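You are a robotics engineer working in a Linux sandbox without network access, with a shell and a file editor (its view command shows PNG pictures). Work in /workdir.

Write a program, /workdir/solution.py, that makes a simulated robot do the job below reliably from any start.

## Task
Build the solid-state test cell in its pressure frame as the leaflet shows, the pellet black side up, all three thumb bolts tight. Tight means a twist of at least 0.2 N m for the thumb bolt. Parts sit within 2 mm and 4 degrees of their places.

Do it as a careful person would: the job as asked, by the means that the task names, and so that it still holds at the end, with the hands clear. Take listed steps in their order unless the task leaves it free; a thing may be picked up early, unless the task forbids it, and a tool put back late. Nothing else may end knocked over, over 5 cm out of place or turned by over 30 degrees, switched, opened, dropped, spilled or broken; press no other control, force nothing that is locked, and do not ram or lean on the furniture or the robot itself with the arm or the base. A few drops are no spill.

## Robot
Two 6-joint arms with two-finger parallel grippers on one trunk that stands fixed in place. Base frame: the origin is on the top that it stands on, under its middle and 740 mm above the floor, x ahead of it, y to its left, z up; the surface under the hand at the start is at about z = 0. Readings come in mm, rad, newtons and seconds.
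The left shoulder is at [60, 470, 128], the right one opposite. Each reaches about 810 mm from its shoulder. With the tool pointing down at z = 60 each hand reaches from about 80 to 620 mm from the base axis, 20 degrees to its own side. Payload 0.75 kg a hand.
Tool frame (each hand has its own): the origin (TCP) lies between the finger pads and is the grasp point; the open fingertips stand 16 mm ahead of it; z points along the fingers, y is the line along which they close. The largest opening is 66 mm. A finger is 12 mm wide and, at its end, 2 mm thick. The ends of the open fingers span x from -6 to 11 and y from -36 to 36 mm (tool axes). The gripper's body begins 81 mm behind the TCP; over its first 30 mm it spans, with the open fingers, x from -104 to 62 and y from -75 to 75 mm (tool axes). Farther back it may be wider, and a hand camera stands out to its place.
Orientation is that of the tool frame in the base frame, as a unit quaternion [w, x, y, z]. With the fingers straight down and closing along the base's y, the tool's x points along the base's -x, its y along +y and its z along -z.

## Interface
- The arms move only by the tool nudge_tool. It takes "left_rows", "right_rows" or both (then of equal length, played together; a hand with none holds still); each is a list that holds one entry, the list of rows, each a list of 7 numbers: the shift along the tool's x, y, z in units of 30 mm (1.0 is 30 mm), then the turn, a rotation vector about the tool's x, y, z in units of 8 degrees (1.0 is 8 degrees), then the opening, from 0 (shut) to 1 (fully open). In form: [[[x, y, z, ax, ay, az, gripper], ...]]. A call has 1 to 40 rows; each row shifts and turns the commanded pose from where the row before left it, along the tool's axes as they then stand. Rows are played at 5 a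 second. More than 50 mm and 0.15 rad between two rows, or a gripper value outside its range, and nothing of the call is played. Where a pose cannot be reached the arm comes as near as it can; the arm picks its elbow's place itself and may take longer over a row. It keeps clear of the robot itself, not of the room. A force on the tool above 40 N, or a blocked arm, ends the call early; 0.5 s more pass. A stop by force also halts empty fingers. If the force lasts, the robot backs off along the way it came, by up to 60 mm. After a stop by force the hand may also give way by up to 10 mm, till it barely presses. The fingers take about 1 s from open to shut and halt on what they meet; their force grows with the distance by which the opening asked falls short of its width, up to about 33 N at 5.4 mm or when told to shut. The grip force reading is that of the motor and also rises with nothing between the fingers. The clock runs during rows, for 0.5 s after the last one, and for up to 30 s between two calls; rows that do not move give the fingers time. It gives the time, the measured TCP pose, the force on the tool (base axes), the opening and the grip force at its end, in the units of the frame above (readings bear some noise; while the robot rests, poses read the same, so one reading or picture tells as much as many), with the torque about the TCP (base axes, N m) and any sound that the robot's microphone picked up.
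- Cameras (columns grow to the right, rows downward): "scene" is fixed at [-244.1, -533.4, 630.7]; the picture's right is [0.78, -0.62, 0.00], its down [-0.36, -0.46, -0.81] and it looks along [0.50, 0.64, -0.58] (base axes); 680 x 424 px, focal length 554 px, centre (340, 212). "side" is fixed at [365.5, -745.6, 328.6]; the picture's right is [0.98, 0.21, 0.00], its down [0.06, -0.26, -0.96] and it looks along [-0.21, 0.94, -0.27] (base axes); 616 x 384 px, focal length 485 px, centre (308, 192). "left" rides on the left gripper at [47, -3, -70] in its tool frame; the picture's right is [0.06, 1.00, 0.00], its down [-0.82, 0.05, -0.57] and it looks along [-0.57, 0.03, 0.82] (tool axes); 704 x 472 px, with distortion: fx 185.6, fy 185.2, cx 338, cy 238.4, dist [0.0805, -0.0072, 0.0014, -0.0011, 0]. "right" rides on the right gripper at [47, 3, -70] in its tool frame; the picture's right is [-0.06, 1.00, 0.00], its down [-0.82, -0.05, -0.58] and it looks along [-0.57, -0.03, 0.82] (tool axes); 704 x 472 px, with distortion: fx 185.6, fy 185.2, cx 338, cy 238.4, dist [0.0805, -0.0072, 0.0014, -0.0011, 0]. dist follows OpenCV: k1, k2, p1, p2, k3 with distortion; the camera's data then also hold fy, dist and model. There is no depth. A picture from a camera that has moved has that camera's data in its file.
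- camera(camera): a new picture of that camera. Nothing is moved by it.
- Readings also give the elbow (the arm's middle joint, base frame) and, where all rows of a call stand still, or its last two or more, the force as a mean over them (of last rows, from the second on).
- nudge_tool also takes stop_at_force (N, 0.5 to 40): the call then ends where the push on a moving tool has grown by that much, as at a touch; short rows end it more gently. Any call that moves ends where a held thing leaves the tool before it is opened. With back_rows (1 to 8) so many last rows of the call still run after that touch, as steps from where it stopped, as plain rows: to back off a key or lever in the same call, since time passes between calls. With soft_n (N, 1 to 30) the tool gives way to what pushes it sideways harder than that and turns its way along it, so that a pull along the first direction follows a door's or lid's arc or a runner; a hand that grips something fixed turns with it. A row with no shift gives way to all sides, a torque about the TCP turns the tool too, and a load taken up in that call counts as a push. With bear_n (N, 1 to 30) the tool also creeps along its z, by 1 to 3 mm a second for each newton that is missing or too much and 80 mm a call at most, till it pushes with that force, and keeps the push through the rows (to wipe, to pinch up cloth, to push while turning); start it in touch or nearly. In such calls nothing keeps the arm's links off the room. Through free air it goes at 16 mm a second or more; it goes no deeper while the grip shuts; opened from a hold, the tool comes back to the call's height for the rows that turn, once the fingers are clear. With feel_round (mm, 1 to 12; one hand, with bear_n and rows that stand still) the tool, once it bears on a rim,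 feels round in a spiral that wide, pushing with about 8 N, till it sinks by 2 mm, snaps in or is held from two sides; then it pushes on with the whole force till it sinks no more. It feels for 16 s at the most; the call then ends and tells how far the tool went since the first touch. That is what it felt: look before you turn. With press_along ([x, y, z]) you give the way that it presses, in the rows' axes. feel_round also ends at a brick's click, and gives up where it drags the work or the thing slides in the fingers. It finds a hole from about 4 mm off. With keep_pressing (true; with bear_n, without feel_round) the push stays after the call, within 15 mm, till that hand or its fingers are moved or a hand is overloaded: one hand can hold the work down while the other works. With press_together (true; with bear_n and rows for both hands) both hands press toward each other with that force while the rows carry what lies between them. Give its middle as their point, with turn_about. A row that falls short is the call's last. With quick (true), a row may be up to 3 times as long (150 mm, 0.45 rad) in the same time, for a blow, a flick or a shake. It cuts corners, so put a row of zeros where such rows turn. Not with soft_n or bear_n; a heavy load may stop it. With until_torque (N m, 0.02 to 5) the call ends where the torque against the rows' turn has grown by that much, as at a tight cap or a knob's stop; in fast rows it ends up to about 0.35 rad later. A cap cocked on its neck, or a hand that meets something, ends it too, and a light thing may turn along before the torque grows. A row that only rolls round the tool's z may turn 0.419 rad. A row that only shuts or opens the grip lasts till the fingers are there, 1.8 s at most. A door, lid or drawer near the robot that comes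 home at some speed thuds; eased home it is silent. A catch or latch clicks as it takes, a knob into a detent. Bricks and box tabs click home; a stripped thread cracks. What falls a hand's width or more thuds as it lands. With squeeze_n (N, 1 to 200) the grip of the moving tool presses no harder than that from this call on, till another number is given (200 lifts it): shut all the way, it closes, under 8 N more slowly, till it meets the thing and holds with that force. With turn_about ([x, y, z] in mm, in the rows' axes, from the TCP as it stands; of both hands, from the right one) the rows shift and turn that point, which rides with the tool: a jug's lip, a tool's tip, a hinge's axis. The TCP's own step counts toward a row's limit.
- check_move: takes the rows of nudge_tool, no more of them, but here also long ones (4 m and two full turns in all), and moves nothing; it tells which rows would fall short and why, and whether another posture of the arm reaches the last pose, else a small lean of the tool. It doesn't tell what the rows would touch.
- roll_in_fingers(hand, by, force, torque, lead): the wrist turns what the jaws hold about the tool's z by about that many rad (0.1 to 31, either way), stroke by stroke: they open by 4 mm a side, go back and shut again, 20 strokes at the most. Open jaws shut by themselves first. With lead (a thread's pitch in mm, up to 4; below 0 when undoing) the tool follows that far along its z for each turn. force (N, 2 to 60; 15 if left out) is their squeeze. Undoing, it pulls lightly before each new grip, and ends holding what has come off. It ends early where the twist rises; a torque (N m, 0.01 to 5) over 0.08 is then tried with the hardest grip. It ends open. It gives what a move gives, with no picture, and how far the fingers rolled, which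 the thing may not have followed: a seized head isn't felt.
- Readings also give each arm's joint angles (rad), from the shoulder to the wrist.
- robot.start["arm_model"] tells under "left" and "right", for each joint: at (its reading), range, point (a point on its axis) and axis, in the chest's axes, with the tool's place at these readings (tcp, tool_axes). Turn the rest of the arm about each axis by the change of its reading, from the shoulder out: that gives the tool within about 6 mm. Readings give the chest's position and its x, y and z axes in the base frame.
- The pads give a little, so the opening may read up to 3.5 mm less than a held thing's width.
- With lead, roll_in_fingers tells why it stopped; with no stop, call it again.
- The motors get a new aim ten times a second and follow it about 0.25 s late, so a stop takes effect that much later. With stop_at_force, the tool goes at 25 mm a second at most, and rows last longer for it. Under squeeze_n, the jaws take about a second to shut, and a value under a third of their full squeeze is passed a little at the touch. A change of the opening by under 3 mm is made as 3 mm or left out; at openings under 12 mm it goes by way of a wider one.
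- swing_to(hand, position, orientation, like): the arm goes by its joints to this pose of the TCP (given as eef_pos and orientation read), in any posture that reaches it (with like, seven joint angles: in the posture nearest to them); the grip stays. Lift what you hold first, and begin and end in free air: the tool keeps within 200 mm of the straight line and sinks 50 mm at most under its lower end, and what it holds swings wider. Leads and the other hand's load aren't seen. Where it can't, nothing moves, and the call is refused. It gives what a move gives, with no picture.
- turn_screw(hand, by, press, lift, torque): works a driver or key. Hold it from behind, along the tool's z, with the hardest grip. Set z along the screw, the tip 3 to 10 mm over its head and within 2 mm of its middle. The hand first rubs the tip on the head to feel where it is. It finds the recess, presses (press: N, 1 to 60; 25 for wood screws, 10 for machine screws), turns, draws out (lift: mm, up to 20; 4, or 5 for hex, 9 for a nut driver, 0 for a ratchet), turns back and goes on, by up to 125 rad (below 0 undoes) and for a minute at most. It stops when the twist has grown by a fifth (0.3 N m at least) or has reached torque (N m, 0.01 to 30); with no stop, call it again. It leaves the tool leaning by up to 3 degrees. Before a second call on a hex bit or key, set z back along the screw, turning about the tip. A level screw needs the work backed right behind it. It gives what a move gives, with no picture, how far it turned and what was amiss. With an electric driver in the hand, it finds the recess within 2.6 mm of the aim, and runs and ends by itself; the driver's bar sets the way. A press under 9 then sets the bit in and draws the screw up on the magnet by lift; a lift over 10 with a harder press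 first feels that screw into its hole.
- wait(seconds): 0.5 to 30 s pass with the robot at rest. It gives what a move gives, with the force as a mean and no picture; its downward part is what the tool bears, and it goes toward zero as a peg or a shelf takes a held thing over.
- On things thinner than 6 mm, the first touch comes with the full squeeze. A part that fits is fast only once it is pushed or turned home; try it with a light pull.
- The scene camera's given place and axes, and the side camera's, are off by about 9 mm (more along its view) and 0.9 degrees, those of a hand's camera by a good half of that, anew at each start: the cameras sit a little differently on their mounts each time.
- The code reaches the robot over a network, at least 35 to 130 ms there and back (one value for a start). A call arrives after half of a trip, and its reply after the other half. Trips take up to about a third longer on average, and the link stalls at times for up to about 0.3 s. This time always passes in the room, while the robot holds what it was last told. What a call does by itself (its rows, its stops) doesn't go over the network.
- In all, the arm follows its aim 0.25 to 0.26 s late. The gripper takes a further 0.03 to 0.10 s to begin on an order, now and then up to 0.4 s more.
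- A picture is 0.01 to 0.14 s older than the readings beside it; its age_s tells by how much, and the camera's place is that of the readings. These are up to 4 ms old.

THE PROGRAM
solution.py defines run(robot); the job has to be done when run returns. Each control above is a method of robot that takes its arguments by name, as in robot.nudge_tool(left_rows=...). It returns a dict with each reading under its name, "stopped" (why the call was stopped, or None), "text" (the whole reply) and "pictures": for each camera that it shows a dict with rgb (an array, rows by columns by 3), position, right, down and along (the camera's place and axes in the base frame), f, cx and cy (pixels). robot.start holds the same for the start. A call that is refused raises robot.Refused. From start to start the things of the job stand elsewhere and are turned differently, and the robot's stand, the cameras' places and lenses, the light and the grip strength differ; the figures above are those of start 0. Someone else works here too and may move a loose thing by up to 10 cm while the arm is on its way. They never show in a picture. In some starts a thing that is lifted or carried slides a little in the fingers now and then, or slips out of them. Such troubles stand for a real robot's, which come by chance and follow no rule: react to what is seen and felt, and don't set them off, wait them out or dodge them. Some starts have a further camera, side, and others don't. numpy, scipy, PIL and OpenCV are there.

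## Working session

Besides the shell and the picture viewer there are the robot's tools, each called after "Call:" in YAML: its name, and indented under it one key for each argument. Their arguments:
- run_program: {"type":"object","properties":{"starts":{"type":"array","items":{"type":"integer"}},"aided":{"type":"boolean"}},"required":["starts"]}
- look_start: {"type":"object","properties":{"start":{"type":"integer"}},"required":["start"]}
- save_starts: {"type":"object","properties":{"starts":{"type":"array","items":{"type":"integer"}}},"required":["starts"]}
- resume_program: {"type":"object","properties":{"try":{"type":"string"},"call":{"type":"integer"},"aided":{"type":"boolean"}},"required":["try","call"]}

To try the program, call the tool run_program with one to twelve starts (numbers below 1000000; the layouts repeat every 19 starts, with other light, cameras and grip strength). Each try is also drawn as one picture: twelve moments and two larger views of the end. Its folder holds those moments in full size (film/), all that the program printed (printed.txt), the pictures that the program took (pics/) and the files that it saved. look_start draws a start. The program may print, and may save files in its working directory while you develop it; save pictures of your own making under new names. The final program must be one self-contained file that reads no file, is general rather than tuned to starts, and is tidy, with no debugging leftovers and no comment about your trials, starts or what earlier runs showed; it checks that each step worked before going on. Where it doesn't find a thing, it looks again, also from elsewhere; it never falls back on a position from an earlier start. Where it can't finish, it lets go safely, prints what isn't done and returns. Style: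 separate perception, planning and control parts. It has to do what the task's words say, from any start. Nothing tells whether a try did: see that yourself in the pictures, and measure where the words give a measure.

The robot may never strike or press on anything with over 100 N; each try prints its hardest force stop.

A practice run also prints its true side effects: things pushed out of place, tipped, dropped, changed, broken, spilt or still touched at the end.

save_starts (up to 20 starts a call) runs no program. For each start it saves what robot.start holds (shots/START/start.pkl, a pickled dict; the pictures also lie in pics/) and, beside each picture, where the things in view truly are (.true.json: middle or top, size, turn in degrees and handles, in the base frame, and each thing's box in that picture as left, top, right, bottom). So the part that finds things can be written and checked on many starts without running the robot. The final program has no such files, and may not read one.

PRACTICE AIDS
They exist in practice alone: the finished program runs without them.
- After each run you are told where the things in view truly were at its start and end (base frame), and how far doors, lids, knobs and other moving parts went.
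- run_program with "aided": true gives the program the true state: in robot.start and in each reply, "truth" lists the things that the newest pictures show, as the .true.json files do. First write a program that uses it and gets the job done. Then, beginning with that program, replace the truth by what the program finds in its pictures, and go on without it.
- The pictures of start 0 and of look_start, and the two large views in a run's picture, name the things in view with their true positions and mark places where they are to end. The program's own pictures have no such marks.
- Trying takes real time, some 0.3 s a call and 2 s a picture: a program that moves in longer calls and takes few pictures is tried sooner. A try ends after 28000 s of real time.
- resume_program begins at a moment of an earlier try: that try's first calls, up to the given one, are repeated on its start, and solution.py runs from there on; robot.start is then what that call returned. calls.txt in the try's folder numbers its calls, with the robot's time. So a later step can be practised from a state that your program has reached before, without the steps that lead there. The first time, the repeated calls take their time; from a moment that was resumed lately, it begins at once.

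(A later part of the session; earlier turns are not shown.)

```bash
cd /workdir; ls; wc -l src/*.py; cat src/90_job.py
```

```text
__pycache__
dev
notes.txt
pics
runs
shots
solution.py
src
start0
tmp
   114 src/10_geometry.py
    78 src/20_kinematics.py
   178 src/30_picture.py
   225 src/40_shapes.py
   121 src/45_parts.py
    83 src/50_calibration.py
   353 src/60_search.py
   262 src/70_planning.py
   266 src/75_transfers.py
   229 src/80_control.py
   163 src/85_scout.py
   469 src/90_job.py
  2541 total


# =====================================================================
# Control: handling the parts
# =====================================================================

SEEKING = [(0, 0), (0, 0), (1, 0), (-1, 0), (0, 1), (0, -1), (0, 0), (1.2, 1.2), (-1.2, -1.2), (1.2, -1.2), (-1.2, 1.2),
           (2.4, 0), (-2.4, 0), (0, 2.4), (0, -2.4)]


class Fitter:
    """Takes parts and puts them down, watching each move with the hand's camera."""

    def __init__(self, scout):
        self.scout, self.arms, self.world = scout, scout.arms, scout.world

    def sight(self, arm, thing, place, reach, height_doubt):
        """Measures a part that is expected at a place. The height found holds the arm's own error there."""
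        picture = arm.look()
        fit = see_loose(picture, thing, place, self.world, reach, height_doubt)
        if reach < 5 and (fit.points < 10 or fit.support < 0.4 or (fit.support < 0.6 and apart(fit.pose.p, place.p) > 4.0)):
            return Fit(place)
        if fit.support < 0.4 or (reach > 5 and fit.support < 0.7 and LOOKS[thing.kind.shape].likeness([picture], fit.pose) < 0.15):
            raise Missing(thing)
        thing.pose = Pose(at_height(fit.pose.p, thing.pose.p[2]), fit.pose.R)
        return fit

    def take(self, grip):
        arm, thing, kind = grip.arm, grip.thing, grip.kind
        place = planned = thing.pose

        def tool(height=0.0):
            return grip.tool(place, place.yaw - planned.yaw).shifted(UP * height)

        doubt = 0.3 if kind.thin else 0.7 + 1.5 * yaw_and_lean(tool())[1] ** 2
        gap = tool().apply(FINGER_HULL[:2])[:, 2].min() - floor_under(tool().apply(PINCH), self.world.solids([thing]))
        by_feel = kind.thin or gap < 3.0
        thing.grips_tried.append((arm, grip.yaw, grip.lean))
        self.scout.visit(arm, [])
        arm.travel(tool(lift_off(kind)))
        place = self.sight(arm, thing, place, 15.0 if thing.holder is None else 8.0, doubt).pose
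        arm.set_fingers(spread(kind))
        arm.follow([straight(arm.tool, tool(lift_off(kind))), straight(tool(lift_off(kind)), tool(5.0 if by_feel else 2.0))], 50.0)
        if by_feel:
            place, doubt = thing.pose, 0.3
            place = place.shifted(UP * (arm.feel_floor(tool(-gap)) + max(0.0, 0.4 - gap)))
            arm.glide(tool(0.5))
        arm.settle(tool(0.5), 1.0, tries=4)
        place = self.sight(arm, thing, place, 3.0, doubt).pose
        for tries_left in range(3 * kind.thin, -1, -1):        # the arm wanders a little while the fingers shut
            arm.settle(tool(), 0.7, tries=10 if by_feel else 7, height_tolerance=0.5 if by_feel else 1.3)
            arm.shut_fingers(200.0 if place.fallen else kind.squeeze, kind.shut)
            if not tries_left or abs(arm.miss(tool(), PINCH)[2]) < 1.0:
                break
            arm.set_fingers(spread(kind))
        fit = self.sight(arm, thing, place, 3.0, min(doubt, 0.7))
        arm.hold = Hold(thing, kind, arm.tool.inverse() @ fit.pose, fit.support, arm.tool)
        if not arm.gripped:
            arm.hold = None
            raise Missing(thing)
        arm.rise(lift_off(kind))
        if kind.shape is RING:
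            self.watch_hold(arm)

    def watch_hold(self, arm):
        """A picture, in which the held part is measured anew. A ring is too soft to be felt in the fingers."""
        picture = arm.look()
        fit = see_held(picture, arm.hold, self.world)
        arm.slipped |= arm.hold.kind.shape is RING and not shows_ring(picture, fit.pose)
        if not arm.gripped:
            raise Trouble("the %s has left the fingers" % arm.hold.kind.name)
        if fit.support > 0.45:
            arm.hold.update(picture.tool.inverse() @ fit.pose)
        return picture

    def watch_from_above(self, arm, over):
        """Measures the part that is held over a place. A bolt is moved aside for that: its tip doesn't show over a hole."""
        hold, pictures = arm.hold, []
        if hold.kind is not Kinds.bolt:
            return self.watch_hold(arm)
        arm.rise(over.p[2] - (arm.tool @ hold.pose).p[2])
        tool = carrying(arm, over)
        for aside in (tool.shifted(side * tool.R[:, 1]) for side in (13.0, -13.0)):
            if yaw_and_lean(tool)[1] > -10 * DEG and arm.planner.reaches(aside):
                arm.glide(aside)
                pictures.append(self.watch_hold(arm))
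        if pictures:
            hold.pose = hold.anchor = see_bolt_tip(pictures, hold.pose)
        arm.glide(carrying(arm, over))
        return pictures[-1] if pictures else self.watch_hold(arm)

    def watch_frame(self, picture, hold=None):
        """The base as this picture has it."""
        base = see_base(picture, self.world, hold)
        if base is not None:
            self.world.move_base(base)
        return base or self.world.base

    def watch_mates(self, picture, base, kind, hold=None):
        """Measures the fitted parts that centre a kind of part anew. False if they don't show."""
        mates = self.world.fitted(*kind.mates)
        if not mates:
            return True
        expected = Pose(mates[0].fitted.p * [0.6, 0.6, 1.0], mates[0].fitted.R)
        fit = see_fitted(picture, mates, base @ expected, self.world, hold, 0.7)
        if fit.support < 0.5 or fit.points < 45:
            return False
        for mate in mates:
            mate.fitted = settled(base.inverse() @ fit.pose, mate.kind.seat)
        return True

    def centred(self, kind, spot):
        """A spot in the frame, moved along with the parts that centre this kind of part."""
        mates = self.world.fitted(*kind.mates)
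        return mates[0].fitted.apply(spot) if mates else spot

    def aim_point(self, picture, hold, spot):
        """Where in this picture the held part has to enter the frame."""
        base = self.watch_frame(picture, hold)
        self.watch_mates(picture, base, hold.kind, hold)
        return base @ Pose(at_height(self.centred(hold.kind, spot), hold.kind.entry))

    def insert(self, transfer, spot):
        arm, thing, kind = transfer.grip.arm, transfer.grip.thing, transfer.grip.kind
        over = self.world.base @ Pose(at_height(spot, kind.entry + HOVER))
        thing.bound_for = spot
        arm.travel(transfer.tool(over))
        entry = self.seek(arm, over, kind.entry - kind.release, lambda picture: self.aim_point(picture, arm.hold, spot))
        self.let_go(arm)
        if not self.check_seat(thing, [arm.look()], self.world.base.local(entry.p)):
            raise Missing(thing)

    def seek(self, arm, over, depth, find_entry):
        """Lowers the held part into its place, trying a little to each side where it stands on a rim."""
        hold, kind = arm.hold, arm.hold.kind
        picture = self.watch_from_above(arm, over)
        entry = find_entry(picture)
        for count, offset in enumerate(SEEKING):
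            if kind is Kinds.bolt and count % 3 == 1:
                entry = find_entry(self.watch_from_above(arm, over))
            aside = rot_z(arm.tool.yaw) @ np.r_[offset, 0.0] * kind.play
            self.feed(arm, carrying(arm, entry.shifted(aside)), depth)
            picture = self.watch_hold(arm)
            entry, part = find_entry(picture), picture.tool @ hold.pose
            is_in = depth + part.p[2] - entry.p[2] < min(3.0, 0.55 * depth)
            if kind is Kinds.upper_ring:        # the fingertips may meet the rim before it has sunk
                is_in = apart(part.p, entry.p) < (1.2 if is_in else 0.6)
            if is_in and (kind is not Kinds.pellet or self.drop_in(arm)):
                return entry
        raise Trouble("the %s won't go in" % kind.name)

    def feed(self, arm, tool, depth):
        """From just above a pose down by depth, or until the held part meets something."""
        point = arm.hold.pose.p
        arm.rise(-arm.miss(tool, point)[2] + 2.0)
        arm.glide(tool.shifted(UP * 3.0), 30.0)
        arm.settle(tool.shifted(UP * 2.5), 0.5 * arm.hold.kind.play, point)
        if depth > 14.0:
            mouth = 8.0 if depth < 40.0 else 18.0
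            if arm.lower(tool.shifted(-UP * mouth), point) > 2.0:
                return
            if depth > 40.0:
                arm.glide(tool.shifted(-UP * (depth - 10.0)), 30.0)
            if arm.lower(tool.shifted(-UP * (depth - 4.0)), point, 2.5) > 2.0:
                return
        arm.lower(tool.shifted(-UP * (depth + 2.5 * (arm.hold.kind is not Kinds.pellet))), point)

    def drop_in(self, arm):
        """Lets the pellet fall down the bore, and feels for it. The fingertips have no more room there."""
        arm.relax()
        arm.set_fingers(arm.opening + 3.4)
        arm.shut_fingers(arm.hold.kind.squeeze)
        return not arm.gripped

    def let_go(self, arm):
        thing, kind = arm.hold.thing, arm.hold.kind
        thing.pose, thing.holder, thing.grips_tried = settled(arm.tool @ arm.hold.pose), None, []
        if arm.gripped:
            arm.relax()
            arm.set_fingers(kind.width + 10.0)
        arm.hold = None
        arm.rise(lift_off(kind))
        arm.set_fingers(OPEN)

    def check_seat(self, thing, pictures, place):
        """True if the part sits at its place in the frame; looks from elsewhere too, if these pictures leave a doubt."""
        before, thing.fitted = thing.pose, Pose(at_height(place, thing.kind.seat))
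        self.world.move_base(self.world.base)
        if not any(self.seated(picture, thing) for picture in pictures):
            seen = [self.seated(picture, thing) for picture in self.scout.look_round(thing.pose.p, 170.0, 3)]
            if sum(seen) <= len(seen) / 2:
                thing.pose, thing.fitted = before, None
        return thing.fitted is not None

    def seated(self, picture, thing):
        base = self.watch_frame(picture)
        mates_show = self.watch_mates(picture, base, thing.kind)
        if thing.kind is Kinds.pellet:
            return mates_show and shows_pellet(picture, base.apply(at_height(self.centred(thing.kind, CENTRE), Kinds.brass_piston.seat)))
        fit = see_fitted(picture, [thing], base @ thing.fitted, self.world, None, 2.0)
        found = base.inverse() @ fit.pose
        if (fit.support < 0.45 or apart(found.p, self.centred(thing.kind, thing.bound_for)) > 2.2 or found.tilt > 4 * DEG
                or (thing.kind.shape is RING and not shows_ring(picture, fit.pose))):
            return False
        thing.fitted = settled(found, thing.kind.seat)
        return True

    def set_down(self, arm, place, tool, depth=0.0):
        """Puts the held part down outside the frame, with about this pose of the tool; it sinks by depth into a holder."""
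        hold, entry = arm.hold, place.shifted(UP * depth)
        arm.travel(tool.shifted(UP * (depth + HOVER)))
        if depth:
            self.seek(arm, entry.shifted(UP * HOVER), depth, lambda picture: entry)
        else:
            self.watch_hold(arm)
            arm.feel_floor(carrying(arm, entry), hold.pose.p)
        self.let_go(arm)
        hold.thing.pose = Pose(at_height(hold.thing.pose.p, place.p[2]), place.R if place.fallen else hold.thing.pose.R)

    def put_down(self, arm):
        """Sets the held part down on whatever lies under it."""
        hold, part = arm.hold, arm.tool @ arm.hold.pose
        height = lowest(hold.kind.shape, part) - floor_under(part.p, self.world.solids([hold.thing]))
        arm.feel_floor(arm.tool.shifted(-UP * max(height, 0.0)), hold.pose.p)
        self.let_go(arm)

    def put_back(self, arm):
        """Takes the held part back to where it came from, or sets it down after that has failed twice."""
        hold, thing, holder, tried = arm.hold, arm.hold.thing, arm.hold.thing.holder, arm.hold.thing.grips_tried
        hold.returns += 1
        if hold.returns > 2:
            return self.put_down(arm)
        over_frame = BASE.distance(self.world.base.local((arm.tool @ hold.pose).p)[None, :2])[0] < 0
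        arm.rise(max(thing.kind.entry + HOVER - (arm.tool @ hold.pose).p[2], 5.0) if over_frame else 15.0)
        self.set_down(arm, thing.pose, hold.taken_at, RACK.height - thing.pose.p[2] if holder is RACK else 0.0)
        thing.holder, thing.bound_for, thing.grips_tried = holder, None, tried

    def rake(self, raking):
        """Draws a part nearer in short pulls, so that it doesn't drift aside, and puts the sleeve back."""
        arm, part, away = raking.grip.arm, raking.part, heading(raking.yaw)
        (above, low), goal = raking.tools()[:2], raking.start - raking.pull * away

        def behind(shift):
            return carrying(arm, raking.sleeve(part.pose.p + shift))

        self.take(raking.grip)
        arm.travel(above)
        self.watch_hold(arm)
        for farther in (0.0, 4.0, 8.0):
            arm.glide(behind(farther * away).shifted(above.p - low.p))
            if arm.lower(behind(farther * away), arm.hold.pose.p, 2.5) < 2.0:
                break
            arm.rise(10.0)
        for _ in range(int(raking.pull / 25.0) + 2):
            fit = see_loose(self.watch_hold(arm), part, part.pose, self.world, 9.0, 1.5)
            part.pose = settled(fit.pose, 0.0) if fit.support > 0.5 else part.pose
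            pull = min((part.pose.p - goal) @ away, 25.0)
            if pull < 4.0:
                break
            arm.glide(behind(CENTRE))
            arm.glide(behind(-(pull + raking.SLACK) * away), 20.0)
            part.pose, part.grips_tried = part.pose.shifted(-pull * away), []
            arm.glide(behind(CENTRE))
        arm.rise(above.p[2] - low.p[2])
        self.put_back(arm)


class Turner:
    """Runs a bolt down stroke by stroke, then tightens it."""

    SNUG, TIGHT, PLENTY = 0.12, 0.31, 0.38      # N m; the reading holds some friction beside the bolt's 0.2

    def __init__(self, fitter, strokes):
        self.fitter, self.world = fitter, fitter.world
        self.strokes, self.arm, self.bolt = strokes, strokes.arm, strokes.bolt

    def tighten(self):
        arm, strokes = self.arm, self.strokes
        self.fitter.scout.visit(arm, [])
        arm.travel(strokes.tool(strokes.first).shifted(UP * 25))
        self.watch()
        arm.set_fingers(38.0)
        arm.glide(strokes.tool(strokes.first).shifted(UP * 1.5))
        for count in range(int(60.0 / (strokes.first - strokes.last))):
            self.take_hold(10.0, watch=count % 4 == 0)
            snug = arm.turn(strokes.arc(strokes.first, strokes.last), self.SNUG)
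            self.go_back()
            if snug and self.torque_up():
                break
        else:
            raise Trouble("a thumb bolt turns but doesn't get tight")
        arm.set_fingers(44.0)
        arm.rise(25.0)
        arm.set_fingers(OPEN)
        if self.watch() > BOLT_TIGHT + 2.5:
            raise Trouble("a thumb bolt is tight before it is down")

    def watch(self):
        """Measures the bolt's head anew; returns the height of its tip."""
        picture = self.arm.look()
        base = self.fitter.watch_frame(picture)
        fit = fit_pose(picture, BOLT, self.bolt.pose, [1.0, 1.0, 2.5, 0.002, 0.002, 0.001], 4.0,
                       self.world.blockers(self.bolt.pose.p, [self.bolt]))
        if fit.support > 0.5:
            self.bolt.pose = fit.pose
            self.bolt.fitted = Pose(at_height(self.bolt.fitted.p, base.local(fit.pose.p)[2]))
        return self.bolt.fitted.p[2]

    def take_hold(self, squeeze, watch):
        arm, strokes = self.arm, self.strokes
        if watch:
            self.watch()
        arm.settle(strokes.tool(strokes.first), 0.8, HUB, 4)
        arm.shut_fingers(squeeze)
        if not -4.0 < arm.opening - Kinds.bolt.width < 1.5:
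            raise Trouble("the fingers have missed a thumb bolt's head")

    def go_back(self):
        arm, strokes = self.arm, self.strokes
        arm.set_fingers(36.0)
        if strokes.lean:
            yaw = strokes.first + wrap(arm.tool.yaw - strokes.first)
            arm.follow([strokes.arc(yaw, strokes.first)], 170.0)
        else:
            arm.step(strokes.tool(strokes.first), HUB, learn=False)

    def torque_up(self):
        """Turns on in short steps with a hard grip. True once the twist is high enough."""
        arm, strokes, yaw, twist = self.arm, self.strokes, self.strokes.first, 0.0
        self.take_hold(200.0, watch=True)
        while twist < self.PLENTY and yaw > strokes.first - 0.5:
            yaw -= 0.03
            arm.step(strokes.tool(yaw), HUB, 4.0, learn=False)
            twist = max(twist, arm.reading("moment")[2])
        arm.relax()
        if twist < self.TIGHT:
            self.go_back()
        return twist >= self.TIGHT


# =====================================================================
# The job
# =====================================================================

class Job:
    TRIES = 9

    def __init__(self, robot):
        self.world, link = World(), Link(robot)
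        self.arms = [Arm(link, side, self.world) for side in ("left", "right")]
        self.scout = Scout(self.arms, self.world)
        self.fitter = Fitter(self.scout)
        self.to_fit, self.to_tighten = list(LEAFLET_STEPS), len(BOLT_PLACES)

    def build(self):
        self.scout.survey()
        self.put_far_places_first()
        while self.to_fit:
            self.persist(self.fit, *self.to_fit[0])
            print("fitted:", self.to_fit.pop(0)[0].name)
        for bolt in self.world.fitted(BOLT):
            self.persist(self.tighten, bolt)
            self.to_tighten -= 1
            print("tight: thumb bolt")
        make_room(self.arms)

    def put_far_places_first(self):
        """The places farthest from the rack get the first choice of sleeves and bolts."""
        rack, kinds = self.world.base.local(self.world.fixtures[RACK].p), [kind for kind, _ in self.to_fit]
        self.to_fit.sort(key=lambda step: (kinds.index(step[0]), -apart(step[1], rack)))

    def persist(self, step, *arguments):
        """Repeats a step, setting things right in between, until it tells that it is done."""
        trouble = None
        for _ in range(self.TRIES):
            try:
                if trouble is not None:
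                    trouble, last = None, trouble
                    self.recover(last)
                if step(*arguments):
                    return
            except Trouble as new:
                trouble = new
                print("trouble:", trouble)
        raise trouble or Trouble("a step doesn't come to an end")

    def fit(self, kind, spot):
        """Fits a part, or first brings it to where it is easier to take. True once it is fitted."""
        world, place = self.world, self.world.base @ Pose(at_height(spot, kind.seat))
        if any(thing.kind is kind and apart(thing.fitted.p, spot) < 10 for thing in world.fitted(kind.shape)):
            return True
        things = world.unfitted(kind)
        if not things:
            raise Trouble("no %s was found" % kind.name)
        if any(map(self.rake_in, world.unfitted(Kinds.plate) if kind is Kinds.sleeve else things)):
            return False
        groups = [[thing for thing in things if thing.pose.fallen == fallen] for fallen in (True, False)]
        transfer = next(filter(None, (plan_next(self.arms, world, group, place) for group in groups if group)), None)
        if transfer is None:
            raise Trouble("no arm can bring the %s to its place" % kind.name)
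        self.fitter.take(transfer.grip)
        if transfer.place is place:
            self.fitter.insert(transfer, spot)
        else:
            self.fitter.set_down(transfer.grip.arm, transfer.place, transfer.tool(transfer.place))
        return transfer.place is place

    def rake_in(self, part):
        """Draws a loose part nearer if no hand gets hold of it where it stands. True if that was done."""
        most = 70 if len(part.grips_tried) < 3 else 58
        if part.kind not in LOOSE or part.pose.fallen or can_take(self.arms, self.world, part, leans_within(-20, most)):
            return False
        raking = plan_raking(self.arms, self.world, part)
        if raking is not None:
            self.fitter.rake(raking)
        return raking is not None

    def tighten(self, bolt):
        strokes = plan_strokes(self.arms, self.world, bolt)
        if strokes is None:
            raise Trouble("no arm has room to turn a thumb bolt")
        Turner(self.fitter, strokes).tighten()
        return True

    def recover(self, trouble):
        for thing, point in self.free_hands():
            at_place = thing.bound_for is not None and apart(self.world.base.local(point), thing.bound_for) < 25.0
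            if not (at_place and self.fitter.check_seat(thing, [], thing.bound_for)):
                thing.bound_for = None
                self.scout.find(thing, point)
        if isinstance(trouble, Missing) and trouble.what is BASE:
            self.scout.find_base()
        elif isinstance(trouble, Missing):
            trouble.what.bound_for = None
            self.scout.find(trouble.what, trouble.what.pose.p)

    def free_hands(self):
        """Puts back what the hands hold and lifts them clear. Returns the parts that have slipped out, and where."""
        lost = []
        for arm in self.arms:
            arm.relax()
            if arm.gripped:
                self.fitter.put_back(arm)
            elif arm.hold is not None:
                lost.append((arm.hold.thing, arm.tool.apply(PINCH)))
                arm.hold = None
            if arm.tool.p[2] < 190.0:
                arm.set_fingers(min(arm.opening + 10.0, OPEN))
                arm.rise(35.0)
        return lost

    def give_up(self, trouble):
        for _ in range(4):
            try:
                self.free_hands()
                make_room(self.arms)
                break
            except Trouble as further:
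                print("trouble:", further)
        undone = ["fit the " + kind.name for kind, _ in self.to_fit] + ["tighten a thumb bolt"] * self.to_tighten
        print("Stopped because %s. Not done: %s." % (trouble, ", ".join(undone) or "clear the hands"))


def run(robot):
    job = Job(robot)
    try:
        job.build()
    except Trouble as trouble:
        job.give_up(trouble)
```

```bash
cd /workdir; cat src/70_planning.py src/75_transfers.py
```

```text
# =====================================================================
# Planning: clearances, grips and routes
# =====================================================================

PINCH = np.array([2.8, 0.0, 12.0])          # the point of the tool that lies on a held part's axis
OPEN = 66.0


class Hull:
    def __init__(self, corners):
        self.corners = np.array(corners, float)
        self.planes = np.unique(ConvexHull(self.corners).equations.round(3), axis=0)

    def distance(self, points):
        return float((points @ self.planes[:, :3].T + self.planes[:, 3]).max(axis=1).min(initial=200.0))


def box(xs, ys, zs):
    return Hull([(x, y, z) for x in xs for y in ys for z in zs])


FINGER = Hull(np.vstack([FINGER_HULL, [[-27.0, 10.0, -48.0], [27.0, 10.0, -48.0]]]))
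HAND = [box((-28, 28), (-75, 75), (-100, -72)), box((-32, 32), (-45, 45), (-230, -100)),
        box((-104, 0), (-25, 25), (-150, -81)),
        Hull([(x, y, z) for x, z in ((28, -76), (55, -64), (64, -78), (62, -86), (28, -100)) for y in (-16, 16)])]
HAND_CORNERS = np.vstack([hull.corners for hull in HAND])


def finger_clearance(tool, opening, cloud):
    local = tool.local(cloud)
    local[:, 1] = np.abs(local[:, 1]) - opening / 2
    return FINGER.distance(local[(np.abs(local) < 110).all(axis=1)])


def arm_clearance(kinematics, tool, cloud):
    """Of the gripper's body and the forearm, from the cloud and from the table."""
    elbow, wrist, _, _ = kinematics.chain(kinematics.inverse(tool))
    share = np.clip((cloud - wrist) @ (elbow - wrist) / kinematics.fore ** 2, 0, 1)
    forearm = np.linalg.norm(cloud - wrist - share[:, None] * (elbow - wrist), axis=1).min() - 45.0
    local = tool.local(cloud)
    local = local[(np.abs(local - [-35, 0, -150]) < [130, 135, 140]).all(axis=1)]
    return min([forearm, tool.apply(HAND_CORNERS)[:, 2].min()] + [hull.distance(local) for hull in HAND])


class Hold:
    """A part in the fingers, with its pose in the tool's frame, and its anchor: that pose when it last clearly moved."""

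    def __init__(self, thing, kind, pose, support, taken_at):
        self.thing, self.kind, self.pose, self.anchor = thing, kind, pose, pose
        self.support, self.taken_at, self.returns = support, taken_at, 0

    def update(self, pose):
        change, self.pose = self.anchor.change_to(pose), pose
        if np.linalg.norm(change[:3]) > 1.2 or np.linalg.norm(change[3:]) > 1.5 * DEG:
            self.anchor = pose

    def clearance(self, tool, cloud):
        part, shape = tool @ self.pose, self.kind.shape
        local = part.local(cloud)
        beside = np.hypot(local[:, 0], local[:, 1]) - shape.radius
        return min(lowest(shape, part), np.maximum(beside, np.maximum(-local[:, 2], local[:, 2] - shape.height)).min())


def lowest(shape, pose):
    return (shape.surface @ pose.R[2]).min() + pose.p[2]


def yaw_and_lean(tool):
    return tool.yaw, np.arctan2(tool.R[:, 2] @ heading(tool.yaw), -tool.R[2, 2])


def pinching(point, yaw, lean):
    """The tool's pose with its pinch at a point."""
    axes = tool_axes(yaw, lean)
    return Pose(point - axes @ PINCH, axes)


def shortfall(kind, lean):
    """A hand that leans far may take a standing part with the very tips, this far short of its axis."""
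    return np.clip(0.8 * (lean / DEG - 60.0), 0.0, 3.0 + 0.12 * kind.width)


def gripping(kind, place, yaw, lean):
    """The tool's pose when it holds a part at a place; yaw and lean count as if the part stood upright.

    A hand that leans far takes a standing part higher up, to keep its camera off the table."""
    tips, short, corner = kind.tips, 0.0, 0.0 if kind.shape is RING else 4.5
    if not place.fallen:
        tips = np.clip(56.0 * np.sin(lean) - 94.0 * np.cos(lean) + 6.0, tips, max(tips, kind.shape.height - 3.5))
        short = shortfall(kind, lean)
    pinch = UP * (tips + 4.0 * abs(np.cos(lean)) + corner * abs(np.sin(lean))) - short * heading(yaw)
    return Pose(place.p, place.R @ rot_z(-place.yaw)) @ pinching(pinch, yaw, lean)


def spread(kind):
    """The opening with which the fingers go round a part."""
    return min(kind.width + 16.0, OPEN)


def straight(a, b, step=6.0):
    """Poses along the straight way from a to b, without a itself."""
    change = a.change_to(b)
    count = int(max(np.linalg.norm(change[:3]), 200 * np.linalg.norm(change[3:])) / step) + 1
    return [a.varied(change * (i + 1) / count) for i in range(count)]


class Planner:
    """Plans for one arm. A stance is the wrist's bearing, reach and height, and the tool's twist and lean."""

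    def __init__(self, calibration, world):
        self.calibration, self.kinematics, self.world = calibration, calibration.kinematics, world

    def reaches(self, tool, margin=0.0):
        return self.kinematics.allows(self.calibration.angles_for(tool), margin)

    def bearing(self, point):
        return np.arctan2(*(point - self.kinematics.shoulder)[1::-1])

    def stance(self, tool):
        wrist = tool.p - self.kinematics.hand * tool.R[:, 2]
        yaw, lean = yaw_and_lean(tool)
        bearing = self.bearing(wrist)
        return np.array([bearing, apart(wrist, self.kinematics.shoulder), wrist[2], wrap(yaw - bearing), lean])

    def tool_at(self, stance):
        bearing, reach, height, twist, lean = stance
        axes = tool_axes(bearing + twist, lean)
        wrist = at_height(self.kinematics.shoulder + reach * heading(bearing), height)
        return Pose(wrist + self.kinematics.hand * axes[:, 2], axes)

    def clearance(self, tool, opening, cloud, hold=None):
        least = min(finger_clearance(tool, opening, cloud), arm_clearance(self.kinematics, tool, cloud), tool.p[2] - 16)
        return least if hold is None else min(least, hold.clearance(tool, cloud))

    def raised(self, tool, height):
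        """The stance with the TCP at least at this height, drawn in as far as the arm's length demands."""
        stance = self.stance(tool.shifted(UP * max(0.0, height - tool.p[2])))
        rise = stance[2] - self.kinematics.shoulder[2]
        stance[1] = min(stance[1], np.sqrt(max(596.0 ** 2 - rise ** 2, 200.0 ** 2)))
        return stance

    def leg(self, a, b):
        count = int(np.abs((b - a) * [550, 1, 1, 130, 220]).max() / 12) + 1
        return [self.tool_at(a + (b - a) * (i + 1) / count) for i in range(count)]

    def route(self, start, goal, opening, hold=None):
        """Legs (lists of tool poses) from start to goal that keep clear of everything, or None."""
        cloud = self.world.cloud([] if hold is None else [hold.thing])
        ends = [(tool, min(self.clearance(tool, opening, cloud, hold), 18.0) - 1.0) for tool in (start, goal)]

        def clear(tool):
            needed = min([18.0] + [own + 0.15 * max(0.0, apart(tool.p, end.p) - 15) for end, own in ends])
            return self.reaches(tool, -0.02) and self.clearance(tool, opening, cloud, hold) >= needed

        first, last = self.stance(start), self.stance(goal)
        for ways in chain(self.detours(start, goal), self.side_steps(first, last, clear)):
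            stances = [first] + ways + [last]
            legs = [self.leg(a, b) for a, b in zip(stances, stances[1:]) if np.abs(a - b).max() > 1e-3]
            if all(clear(tool) for leg in legs for tool in leg):
                return legs
        return None

    def detours(self, start, goal):
        yield []
        low = max(start.p[2], goal.p[2])
        heights = [low] + [height for height in range(60, 340, 30) if height > low + 10]
        for height in heights:
            yield [self.raised(start, height), self.raised(goal, height)]
        for height in heights[len(heights) // 2:]:
            a, b = self.raised(start, height), self.raised(goal, height)
            for reach in (330.0, 230.0):
                yield [a, np.r_[a[0], reach, height + 200, a[3], 0.0], np.r_[b[0], reach, height + 200, b[3], 0.0], b]

    def side_steps(self, first, last, clear):
        """Ways that leave one stance and enter the other from the side, for where the arm can't rise over things."""
        steps = [np.array([turn, -inward, rise, 0.0, 0.0])
                 for turn, inward, rise in product((0.0, 0.2, -0.2, 0.45, -0.45), (0.0, 70.0, 160.0), (0.0, 50.0, 110.0, 190.0))]
        outs, ins = ([end + step for step in steps if all(map(clear, self.leg(end, end + step)))] for end in (first, last))

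        def length(ways):
            return np.linalg.norm(np.diff([first, *ways, last], axis=0) * [450, 1, 0.5, 0, 0], axis=1).sum()

        for ways in sorted(product(outs, ins), key=length)[:400]:
            if all(map(clear, self.leg(*ways)[::3])):
                yield list(ways)

    def yaws(self, step):
        """All round; they include the one that reaches farthest past the end of the shoulder's turn."""
        return np.sign(self.kinematics.shoulder[1]) * (np.pi / 2 - TURN_INWARD) + np.arange(0, 360, step) * DEG

    def grips(self, kind, place, lean, rise, cloud, yaws=None):
        """Ways (cost, yaw) to hold a part at a place and to come there from rise mm above, the best first."""
        found, floor = [], lowest(kind.shape, place)
        near = cloud[np.linalg.norm(cloud[:, :2] - place.p[:2], axis=1) < 450]
        if yaws is None:
            yaws = place.yaw + np.array([0.0, np.pi]) if abs(place.R[2, 2]) < 0.9 else self.yaws(5 if lean > 42 * DEG else 15)
        for yaw in yaws:
            tool = gripping(kind, place, yaw, lean)
            above = tool.shifted(UP * rise)
            if tool.apply(HAND_CORNERS)[:, 2].min() < 5.0 or not (self.reaches(tool, 0.012) and self.reaches(above, 0.012)):
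                continue
            fingers = finger_clearance(tool, spread(kind), near[np.abs(near[:, 2] - floor) > 0.6])
            rest = min(arm_clearance(self.kinematics, pose, near) for pose in (tool, above))
            if fingers > 2.0 and rest > 5.0:
                cost = (3.0 * abs(yaw_and_lean(tool)[1]) + 0.15 * abs(wrap(tool.yaw - self.bearing(place.p)))
                        + 0.1 * max(0.0, 10 - fingers) + 0.04 * max(0.0, 30 - rest)
                        + self.strain(above) + 1.5 * self.blind(tool, near))
                found.append((cost, yaw))
        return sorted(found)

    def blind(self, tool, cloud):
        """Something stands between the camera and the fingertips."""
        sight, local = self.calibration.mount.p - PINCH, tool.local(cloud) - PINCH
        share = np.clip(local @ sight / (sight @ sight), 0.2, 1.0)
        return np.linalg.norm(local - share[:, None] * sight, axis=1).min() < 8.0

    def strain(self, tool):
        """Grows near the ends of the arm's reach and turn."""
        a = self.calibration.angles_for(tool)
        to_limit = min(a[0] - self.kinematics.low[0], self.kinematics.high[0] - a[0])
        return 5.0 * max(0.0, 0.75 - a[2]) + 8.0 * max(0.0, 0.04 - to_limit)

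    def viewpoints(self, point, distance, count, opening, hold=None):
        """Tool poses, well apart, from which the camera has a point in its free view."""
        cloud, found = self.world.cloud([] if hold is None else [hold.thing]), []
        sight = self.calibration.mount.p + distance * np.array([-0.12, 0.0, 1.0])
        for lean in np.array([0, 20, 35, 50]) * DEG:
            for twist in np.array([0, 75, -75, 35, -35, 110, -110, 150, -150]) * DEG:
                axes = tool_axes(self.bearing(point) + twist, lean)
                tool = Pose(point - axes @ sight, axes)
                if (len(found) < count and all(abs(wrap(twist - other)) > 60 * DEG for other, _ in found)
                        and self.reaches(tool, 0.03) and self.clearance(tool, opening, cloud, hold) > 25):
                    found.append((twist, tool))
        return [tool for _, tool in sorted(found, key=lambda view: view[0])]

    def base_views(self):
        """Tool poses round the base, in postures that differ enough to tell the joints' errors apart."""
        base, cloud, views = self.world.base.p, self.world.cloud(), []
        for twist, lean, height in ((70, 0, 130), (120, 15, 90), (40, -20, 110), (-20, 30, 70), (-40, 0, 100),
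                                    (-70, 0, 60), (-120, 15, 150)):
            yaw, lean = self.bearing(base) + twist * DEG, lean * DEG
            stance = self.stance(pinching(base + UP * height + heading(yaw) * (20 - height * np.tan(lean)), yaw, lean))
            stance[0] = np.clip(stance[0], self.kinematics.low[0] + 0.06, self.kinematics.high[0] - 0.06)
            low = self.tool_at(stance)
            tools = (self.tool_at(self.raised(low, low.p[2] + up) * [1, 0.98, 1, 1, 1]) for up in range(0, 150, 20))
            views += list(islice((t for t in tools if self.reaches(t, 0.03) and self.clearance(t, OPEN, cloud) > 30), 1))
        return views

    def overview(self, round_):
        """Tool poses high over this arm's half of the table; each round has other ones."""
        side, shift = np.sign(self.kinematics.shoulder[1]), np.array([-30.0, 30.0, 10.0, 25.0, 0.0]) * [0, 1, -0.7][round_]
        views = np.array([(280, 130, 235, -10, 35), (300, 170, 220, 0, 0), (190, 160, 220, -10, 0),
                          (110, 190, 220, -135, 20), (140, 270, 220, -170, 0), (110, 330, 220, -185, 28),
                          (210, 420, 220, 10, 0), (340, 420, 220, 0, 12), (340, 290, 240, 0, 30)]) + shift
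        tools = [Pose([x, side * y, z], tool_axes(side * yaw * DEG, lean * DEG)) for x, y, z, yaw, lean in views]
        return [tool for tool in tools if self.reaches(tool, 0.02)]

    @property
    def parking(self):
        return self.tool_at(np.array([0.2 * np.sign(self.kinematics.shoulder[1]), 230.0, 470.0, 0.0, 0.0]))


@dataclass
class Grip:
    """How an arm takes a thing: as this kind of part, with this yaw and lean."""

    arm: object
    thing: Thing
    kind: Kind
    yaw: float
    lean: float

    def tool(self, place, turned):
        """Fingers that lean far go as deep round a standing part as there is room, so that it can't squirt out."""
        planner, tool = self.arm.planner, gripping(self.kind, place, self.yaw + turned * place.fallen, self.lean)
        if place.fallen or self.lean < 52 * DEG:
            return tool
        cloud = planner.world.cloud([self.thing])
        deeper = (tool.shifted(depth * heading(self.yaw)) for depth in np.arange(1.0, shortfall(self.kind, self.lean) + 3.0))
        return [tool, *takewhile(lambda pose: planner.reaches(pose) and planner.clearance(pose, spread(self.kind), cloud) > 2.0,
                                 deeper)][-1]

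    def reaches_on(self, goal):
        """The arm can carry the thing from above where it rests to this pose of the tool."""
        tool = gripping(self.kind, self.thing.pose, self.yaw, self.lean)
        hold = Hold(self.thing, self.kind, tool.inverse() @ self.thing.pose, 1.0, tool)
        return self.arm.planner.route(tool.shifted(UP * lift_off(self.kind)), goal, self.kind.width, hold) is not None


@dataclass
class Transfer:
    """A part is taken with a grip and set down at a place with another yaw, at the same lean."""

    cost: float
    grip: Grip
    yaw: float
    place: Pose

    def tool(self, place):
        return gripping(self.grip.kind, place, self.yaw, self.grip.lean)


LEANS = np.array([0, 4, -4, 8, -8, 12, -12, 16, -16, 20, -20, 25, -28, 30, -32, 35, -36, 40, 45, 48, 50, 54, 58,
                  61, 63, 65, 66, 67, 68, 69, 70]) * DEG
ACROSS = np.outer([90, 75, 105, 60, 122, 126, 143, 147, 180], [1, -1]).ravel() * DEG      # for parts that have fallen over
OTHER_HOLDS = {SLEEVE: [replace(Kinds.sleeve, tips=tips) for tips in (45.0, 25.0, 8.0)],
               BOLT: [replace(Kinds.bolt, tips=tips, width=6.0) for tips in (88.0, 65.0)]}
HOVER = 18.0


def leans_within(least, most):
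    return LEANS[(LEANS > (least - 0.5) * DEG) & (LEANS < (most + 0.5) * DEG)]


def fitting_leans(kind):
    """The leans with which the fingers can put a part into the frame, and the camera can watch that."""
    return leans_within(*{PELLET: (-12, 12), RING: (-16, 16), SLEEVE: (-20, 50), BOLT: (-8, 50)}.get(kind.shape, (-20, 25)))


def lift_off(kind):
    """How far the hand rises to get its fingers off a part, or the part out of its holder."""
    return max(kind.shape.height - kind.tips + 14.0, 35.0)


def carrying(arm, place):
    """The pose nearest to the tool's own with which the held part lies at a place, set straight as far as the arm reaches."""
    tool, hold, part = arm.tool, arm.hold, arm.tool @ arm.hold.pose
    turn = turn_between(part.R[:, 2], place.R[:, 2])
    if hold.kind is Kinds.plate and place.p[2] > BASE_TOP:
        turn = rot_z(wrap(place.yaw - part.yaw, 120 * DEG)) @ turn
    turns = (rotation(share * rotation_vector(turn)) @ tool.R for share in (1.0, 0.7, 0.4, 0.0))
    poses = [Pose(place.p - axes @ hold.pose.p, axes) for axes in turns]
    return next((pose for pose in poses if arm.planner.reaches(pose, -0.05)), poses[0])


def surroundings(world, thing, point):
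    """The cloud of all but a thing and the stack of fitted parts at a point."""
    return world.cloud([thing] + [other for other in world.things if other.fitted and apart(other.pose.p, point) < 5])


def can_take(arms, world, thing, leans, kind=None):
    kind, cloud = kind or thing.kind, surroundings(world, thing, thing.pose.p)
    return any(arm.planner.grips(kind, thing.pose, lean, lift_off(kind), cloud) for lean in leans for arm in arms)


def plan_transfer(arms, world, thing, place, leans, kind=None):
    """The best way to carry a part to a place in the frame or on the table, or None."""
    kind, best, in_frame = kind or thing.kind, None, place.p[2] > 1.0 and not place.fallen
    at, over = (place.shifted(UP * (height - kind.seat) * in_frame) for height in (kind.release, kind.entry))
    rise = max(over.p[2] - place.p[2] + HOVER, kind.shape.height - kind.tips + 10.0)
    around_part, around_place = surroundings(world, thing, thing.pose.p), surroundings(world, thing, place.p)
    for lean in leans:
        if best is not None and best.cost < 6.0 * abs(lean) and not thing.pose.fallen:
            break
        for arm in arms:
            takes = sorted((cost + thing.distrust(arm, yaw, lean), yaw) for cost, yaw in
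                           arm.planner.grips(kind, thing.pose, lean, lift_off(kind), around_part))
            for take_cost, take_yaw in takes if kind is Kinds.plate else takes[:2]:
                grip, yaws = Grip(arm, thing, kind, take_yaw, lean), None
                if kind is Kinds.plate and in_frame:
                    yaws = take_yaw + place.yaw - thing.pose.yaw + np.array([0, 120, 240]) * DEG
                for put_cost, put_yaw in arm.planner.grips(kind, at, lean, rise, around_place, yaws)[:1]:
                    transfer = Transfer(take_cost + put_cost, grip, put_yaw, place)
                    if (best is None or transfer.cost < best.cost) and grip.reaches_on(transfer.tool(over.shifted(UP * HOVER))):
                        best = transfer
    return best


@contextmanager
def supposing(thing, pose):
    before, thing.pose = thing.pose, pose
    try:
        yield
    finally:
        thing.pose = before


def stopovers(world, thing, rests, goal):
    """Poses on the bare table; those with a short detour and much room come first."""
    taken, found = KDTree(np.vstack([world.cloud([thing]), world.clutter])[:, :2]), []
    for x, y, rest in product(range(80, 425, 25), range(-400, 401, 25), rests):
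        pose = rest.shifted([x, y, 0.0])
        room = taken.query(pose.apply(thing.kind.shape.surface)[:, :2])[0].min()
        if room > 15.0 and apart(pose.p, thing.pose.p) > 30.0:
            found.append((apart(pose.p, thing.pose.p) + 0.3 * apart(pose.p, goal) + 8.0 * max(0.0, 40.0 - room), pose))
    return [pose for _, pose in sorted(found, key=lambda option: option[0])]


def leads_on(arms, world, thing, stopover, place):
    """From a stopover the part can go on to its place, or at least be stood up."""
    kind = thing.kind
    with supposing(thing, stopover):
        if stopover.fallen and kind is not Kinds.bolt:
            return plan_transfer(arms, world, thing, settled(stopover, 0.0), leans_within(-36, 58)) is not None
        return plan_transfer(arms, world, thing, place, fitting_leans(kind) if stopover.fallen else leans_within(-12, 12)) is not None


def plan_fetch(arms, world, thing, place):
    """A way to put a part down on the table so that it is easier to take: standing, or else lying another way; or None."""
    shape, pose, choices = thing.kind.shape, thing.pose, []
    if shape is not BOLT:
        choices.append(([Pose(CENTRE, rot_z(pose.yaw))], leans_within(-36, 58) if pose.fallen else leans_within(-20, 70), None))
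    if pose.fallen:
        rest = min(shape.rests, key=lambda rest: abs(rest.tilt - min(pose.tilt, 90 * DEG)))
        lying = [Pose(CENTRE, rot_z(yaw * DEG)) @ rest for yaw in range(0, 360, 45)]
        choices += [(lying, ACROSS, kind) for kind in [None] + OTHER_HOLDS.get(shape, [])]
    for rests, leans, kind in choices:
        for stopover in stopovers(world, thing, rests, place.p)[:300] if can_take(arms, world, thing, leans, kind) else ():
            fetch = leads_on(arms, world, thing, stopover, place) and plan_transfer(arms, world, thing, stopover, leans, kind)
            if fetch:
                return fetch
    return None


def plan_next(arms, world, things, place):
    """The next transfer for one of these like parts: to the place, or else to a stopover; or None."""
    def direct(leans):
        plans = [plan_transfer(arms, world, thing, place, leans) for thing in things]
        return min(filter(None, plans), key=lambda plan: plan.cost, default=None)

    fetches = (plan_fetch(arms, world, thing, place) for thing in things)
    return direct(fitting_leans(things[0].kind)) or next(filter(None, fetches), None) or direct(leans_within(-36, 58))


@dataclass
class Raking:
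    """A sleeve is held aslant and set behind a part that no hand can take, to draw it nearer."""

    grip: Grip
    part: Thing
    start: np.ndarray
    slant: float
    yaw: float
    pull: float

    LEAN = 80 * DEG
    HOLDS = ((40, 30), (60, 35), (72, 40), (78, 45), (82, 52), (84, 60))       # the fingertips' place on the sleeve; its slant
    SLACK = 5.0         # between the sleeve and the part, before the pull

    @property
    def catch(self):
        """The round shape that the sleeve pulls at, and the height of the sleeve's lowest point."""
        shape = self.part.kind.shape
        return (shape.knob, PLATE_TOP + 5.5) if shape is PLATE else (shape, 5.5)

    def sleeve(self, point):
        """The sleeve's pose behind the part, when that stands at a point. It steepens as it pulls, which lifts the hand."""
        (shape, level), slant = self.catch, self.slant - 0.2 * DEG * max(0.0, (self.start - point) @ heading(self.yaw))
        behind = max(outer + (top - level) * np.tan(slant) for _, outer, _, top in shape.tubes) + self.SLACK
        axes = rot_z(self.yaw) @ rot_y(-slant)
        return Pose(at_height(point, level) + behind * heading(self.yaw) + SLEEVE.radius * axes[:, 0], axes)

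    def tools(self):
        """The tool above the part, and then along the pull."""
        points = [self.start - pulled * heading(self.yaw) for pulled in np.linspace(0.0, self.pull + self.SLACK, 5)]
        tools = [gripping(self.grip.kind, self.sleeve(point), self.yaw, self.grip.lean) for point in points]
        return [tools[0].shifted(UP * (self.catch[0].height - self.catch[1] + 12.0))] + tools


def draws_clear(arms, world, part, way):
    """Nothing stands in the way of a part that slides along, and it can be taken where it ends."""
    cloud = world.cloud([part])
    low = cloud[cloud[:, 2] < part.kind.shape.height + 5.0]
    if any(part.kind.shape.distance(part.pose.shifted(way * share).local(low)[:, :2]).min() < 8.0 for share in (0.5, 1.0)):
        return False
    with supposing(part, part.pose.shifted(0.8 * way)):
        return can_take(arms, world, part, leans_within(40, 61))


def plan_raking(arms, world, part):
    """The way to draw a part into reach with the steepest sleeve and the shortest hold on it, or None."""
    sleeves = [sleeve for sleeve in world.unfitted(Kinds.sleeve) if not sleeve.pose.fallen]
    for (tips, slant), arm, sleeve in product(Raking.HOLDS, arms, sleeves):
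        kind, lean = replace(Kinds.sleeve, tips=tips, squeeze=200.0), Raking.LEAN - slant * DEG
        cloud, takes = world.cloud([part, sleeve]), arm.planner.grips(kind, sleeve.pose, lean, lift_off(kind), world.cloud([sleeve]))
        for (_, take_yaw), pull, yaw in product(takes[:1], (30.0, 45.0, 60.0, 75.0, 90.0), arm.planner.yaws(7.5)):
            raking = Raking(Grip(arm, sleeve, kind, take_yaw, lean), part, part.pose.p, slant * DEG, yaw, pull)
            if (all(arm.planner.reaches(tool, 0.012) and arm_clearance(arm.kinematics, tool, cloud) > 7 for tool in raking.tools())
                    and draws_clear(arms, world, part, -pull * heading(yaw)) and raking.grip.reaches_on(raking.tools()[0])):
                return raking
    return None


HUB = np.array([0.0, 0.0, 12.0])            # the point of the tool that lies on a turned bolt's axis
BOLT_TIGHT = 9.5                            # height of a tight bolt's tip


@dataclass
class Strokes:
    """An arm turns a bolt's head from the first yaw down to the last, again and again."""

    arm: object
    bolt: Thing
    lean: float
    first: float
    last: float

    def tool(self, yaw):
        axes = tool_axes(yaw, self.lean)
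        height = BOLT_TIGHT + Kinds.bolt.tips + 4.0 * np.cos(self.lean) + 4.5 * np.sin(self.lean)
        return Pose(at_height(self.bolt.pose.p, height) - axes @ HUB, axes)

    def arc(self, start, end):
        return [self.tool(yaw) for yaw in np.linspace(start, end, int(abs(end - start) / 0.125) + 2)[1:]]


def plan_strokes(arms, world, bolt):
    """The widest strokes, with the least lean, that an arm has room for; or None."""
    cloud, twists = world.cloud([bolt]), np.arange(-160, 161, 10) * DEG
    for lean in np.array([0, 8, 15, 20, 25, 30, 35]) * DEG:
        found = []
        for arm in arms:
            planner, probe = arm.planner, Strokes(arm, bolt, lean, 0.0, 0.0)
            yaws = planner.bearing(bolt.pose.p) + twists
            room = [planner.reaches(tool, 0.02) and planner.reaches(tool.shifted(UP * 25), 0.02)
                    and arm_clearance(arm.kinematics, tool, cloud) > 12 and finger_clearance(tool, 38.0, cloud) > 1.5
                    for tool in map(probe.tool, yaws)]
            for count in range(10, 20 if lean == 0 else 15):
                for i in range(len(yaws) - count + 1):
                    if all(room[i:i + count]):
                        middle = yaws[i:i + count].mean()
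                        cost = 10 * planner.strain(probe.tool(middle)) + 0.3 * abs(middle - yaws.mean()) - count
                        found.append((cost, Strokes(arm, bolt, lean, yaws[i + count - 1], yaws[i])))
        if found:
            return min(found, key=lambda option: option[0])[1]
    return None
```

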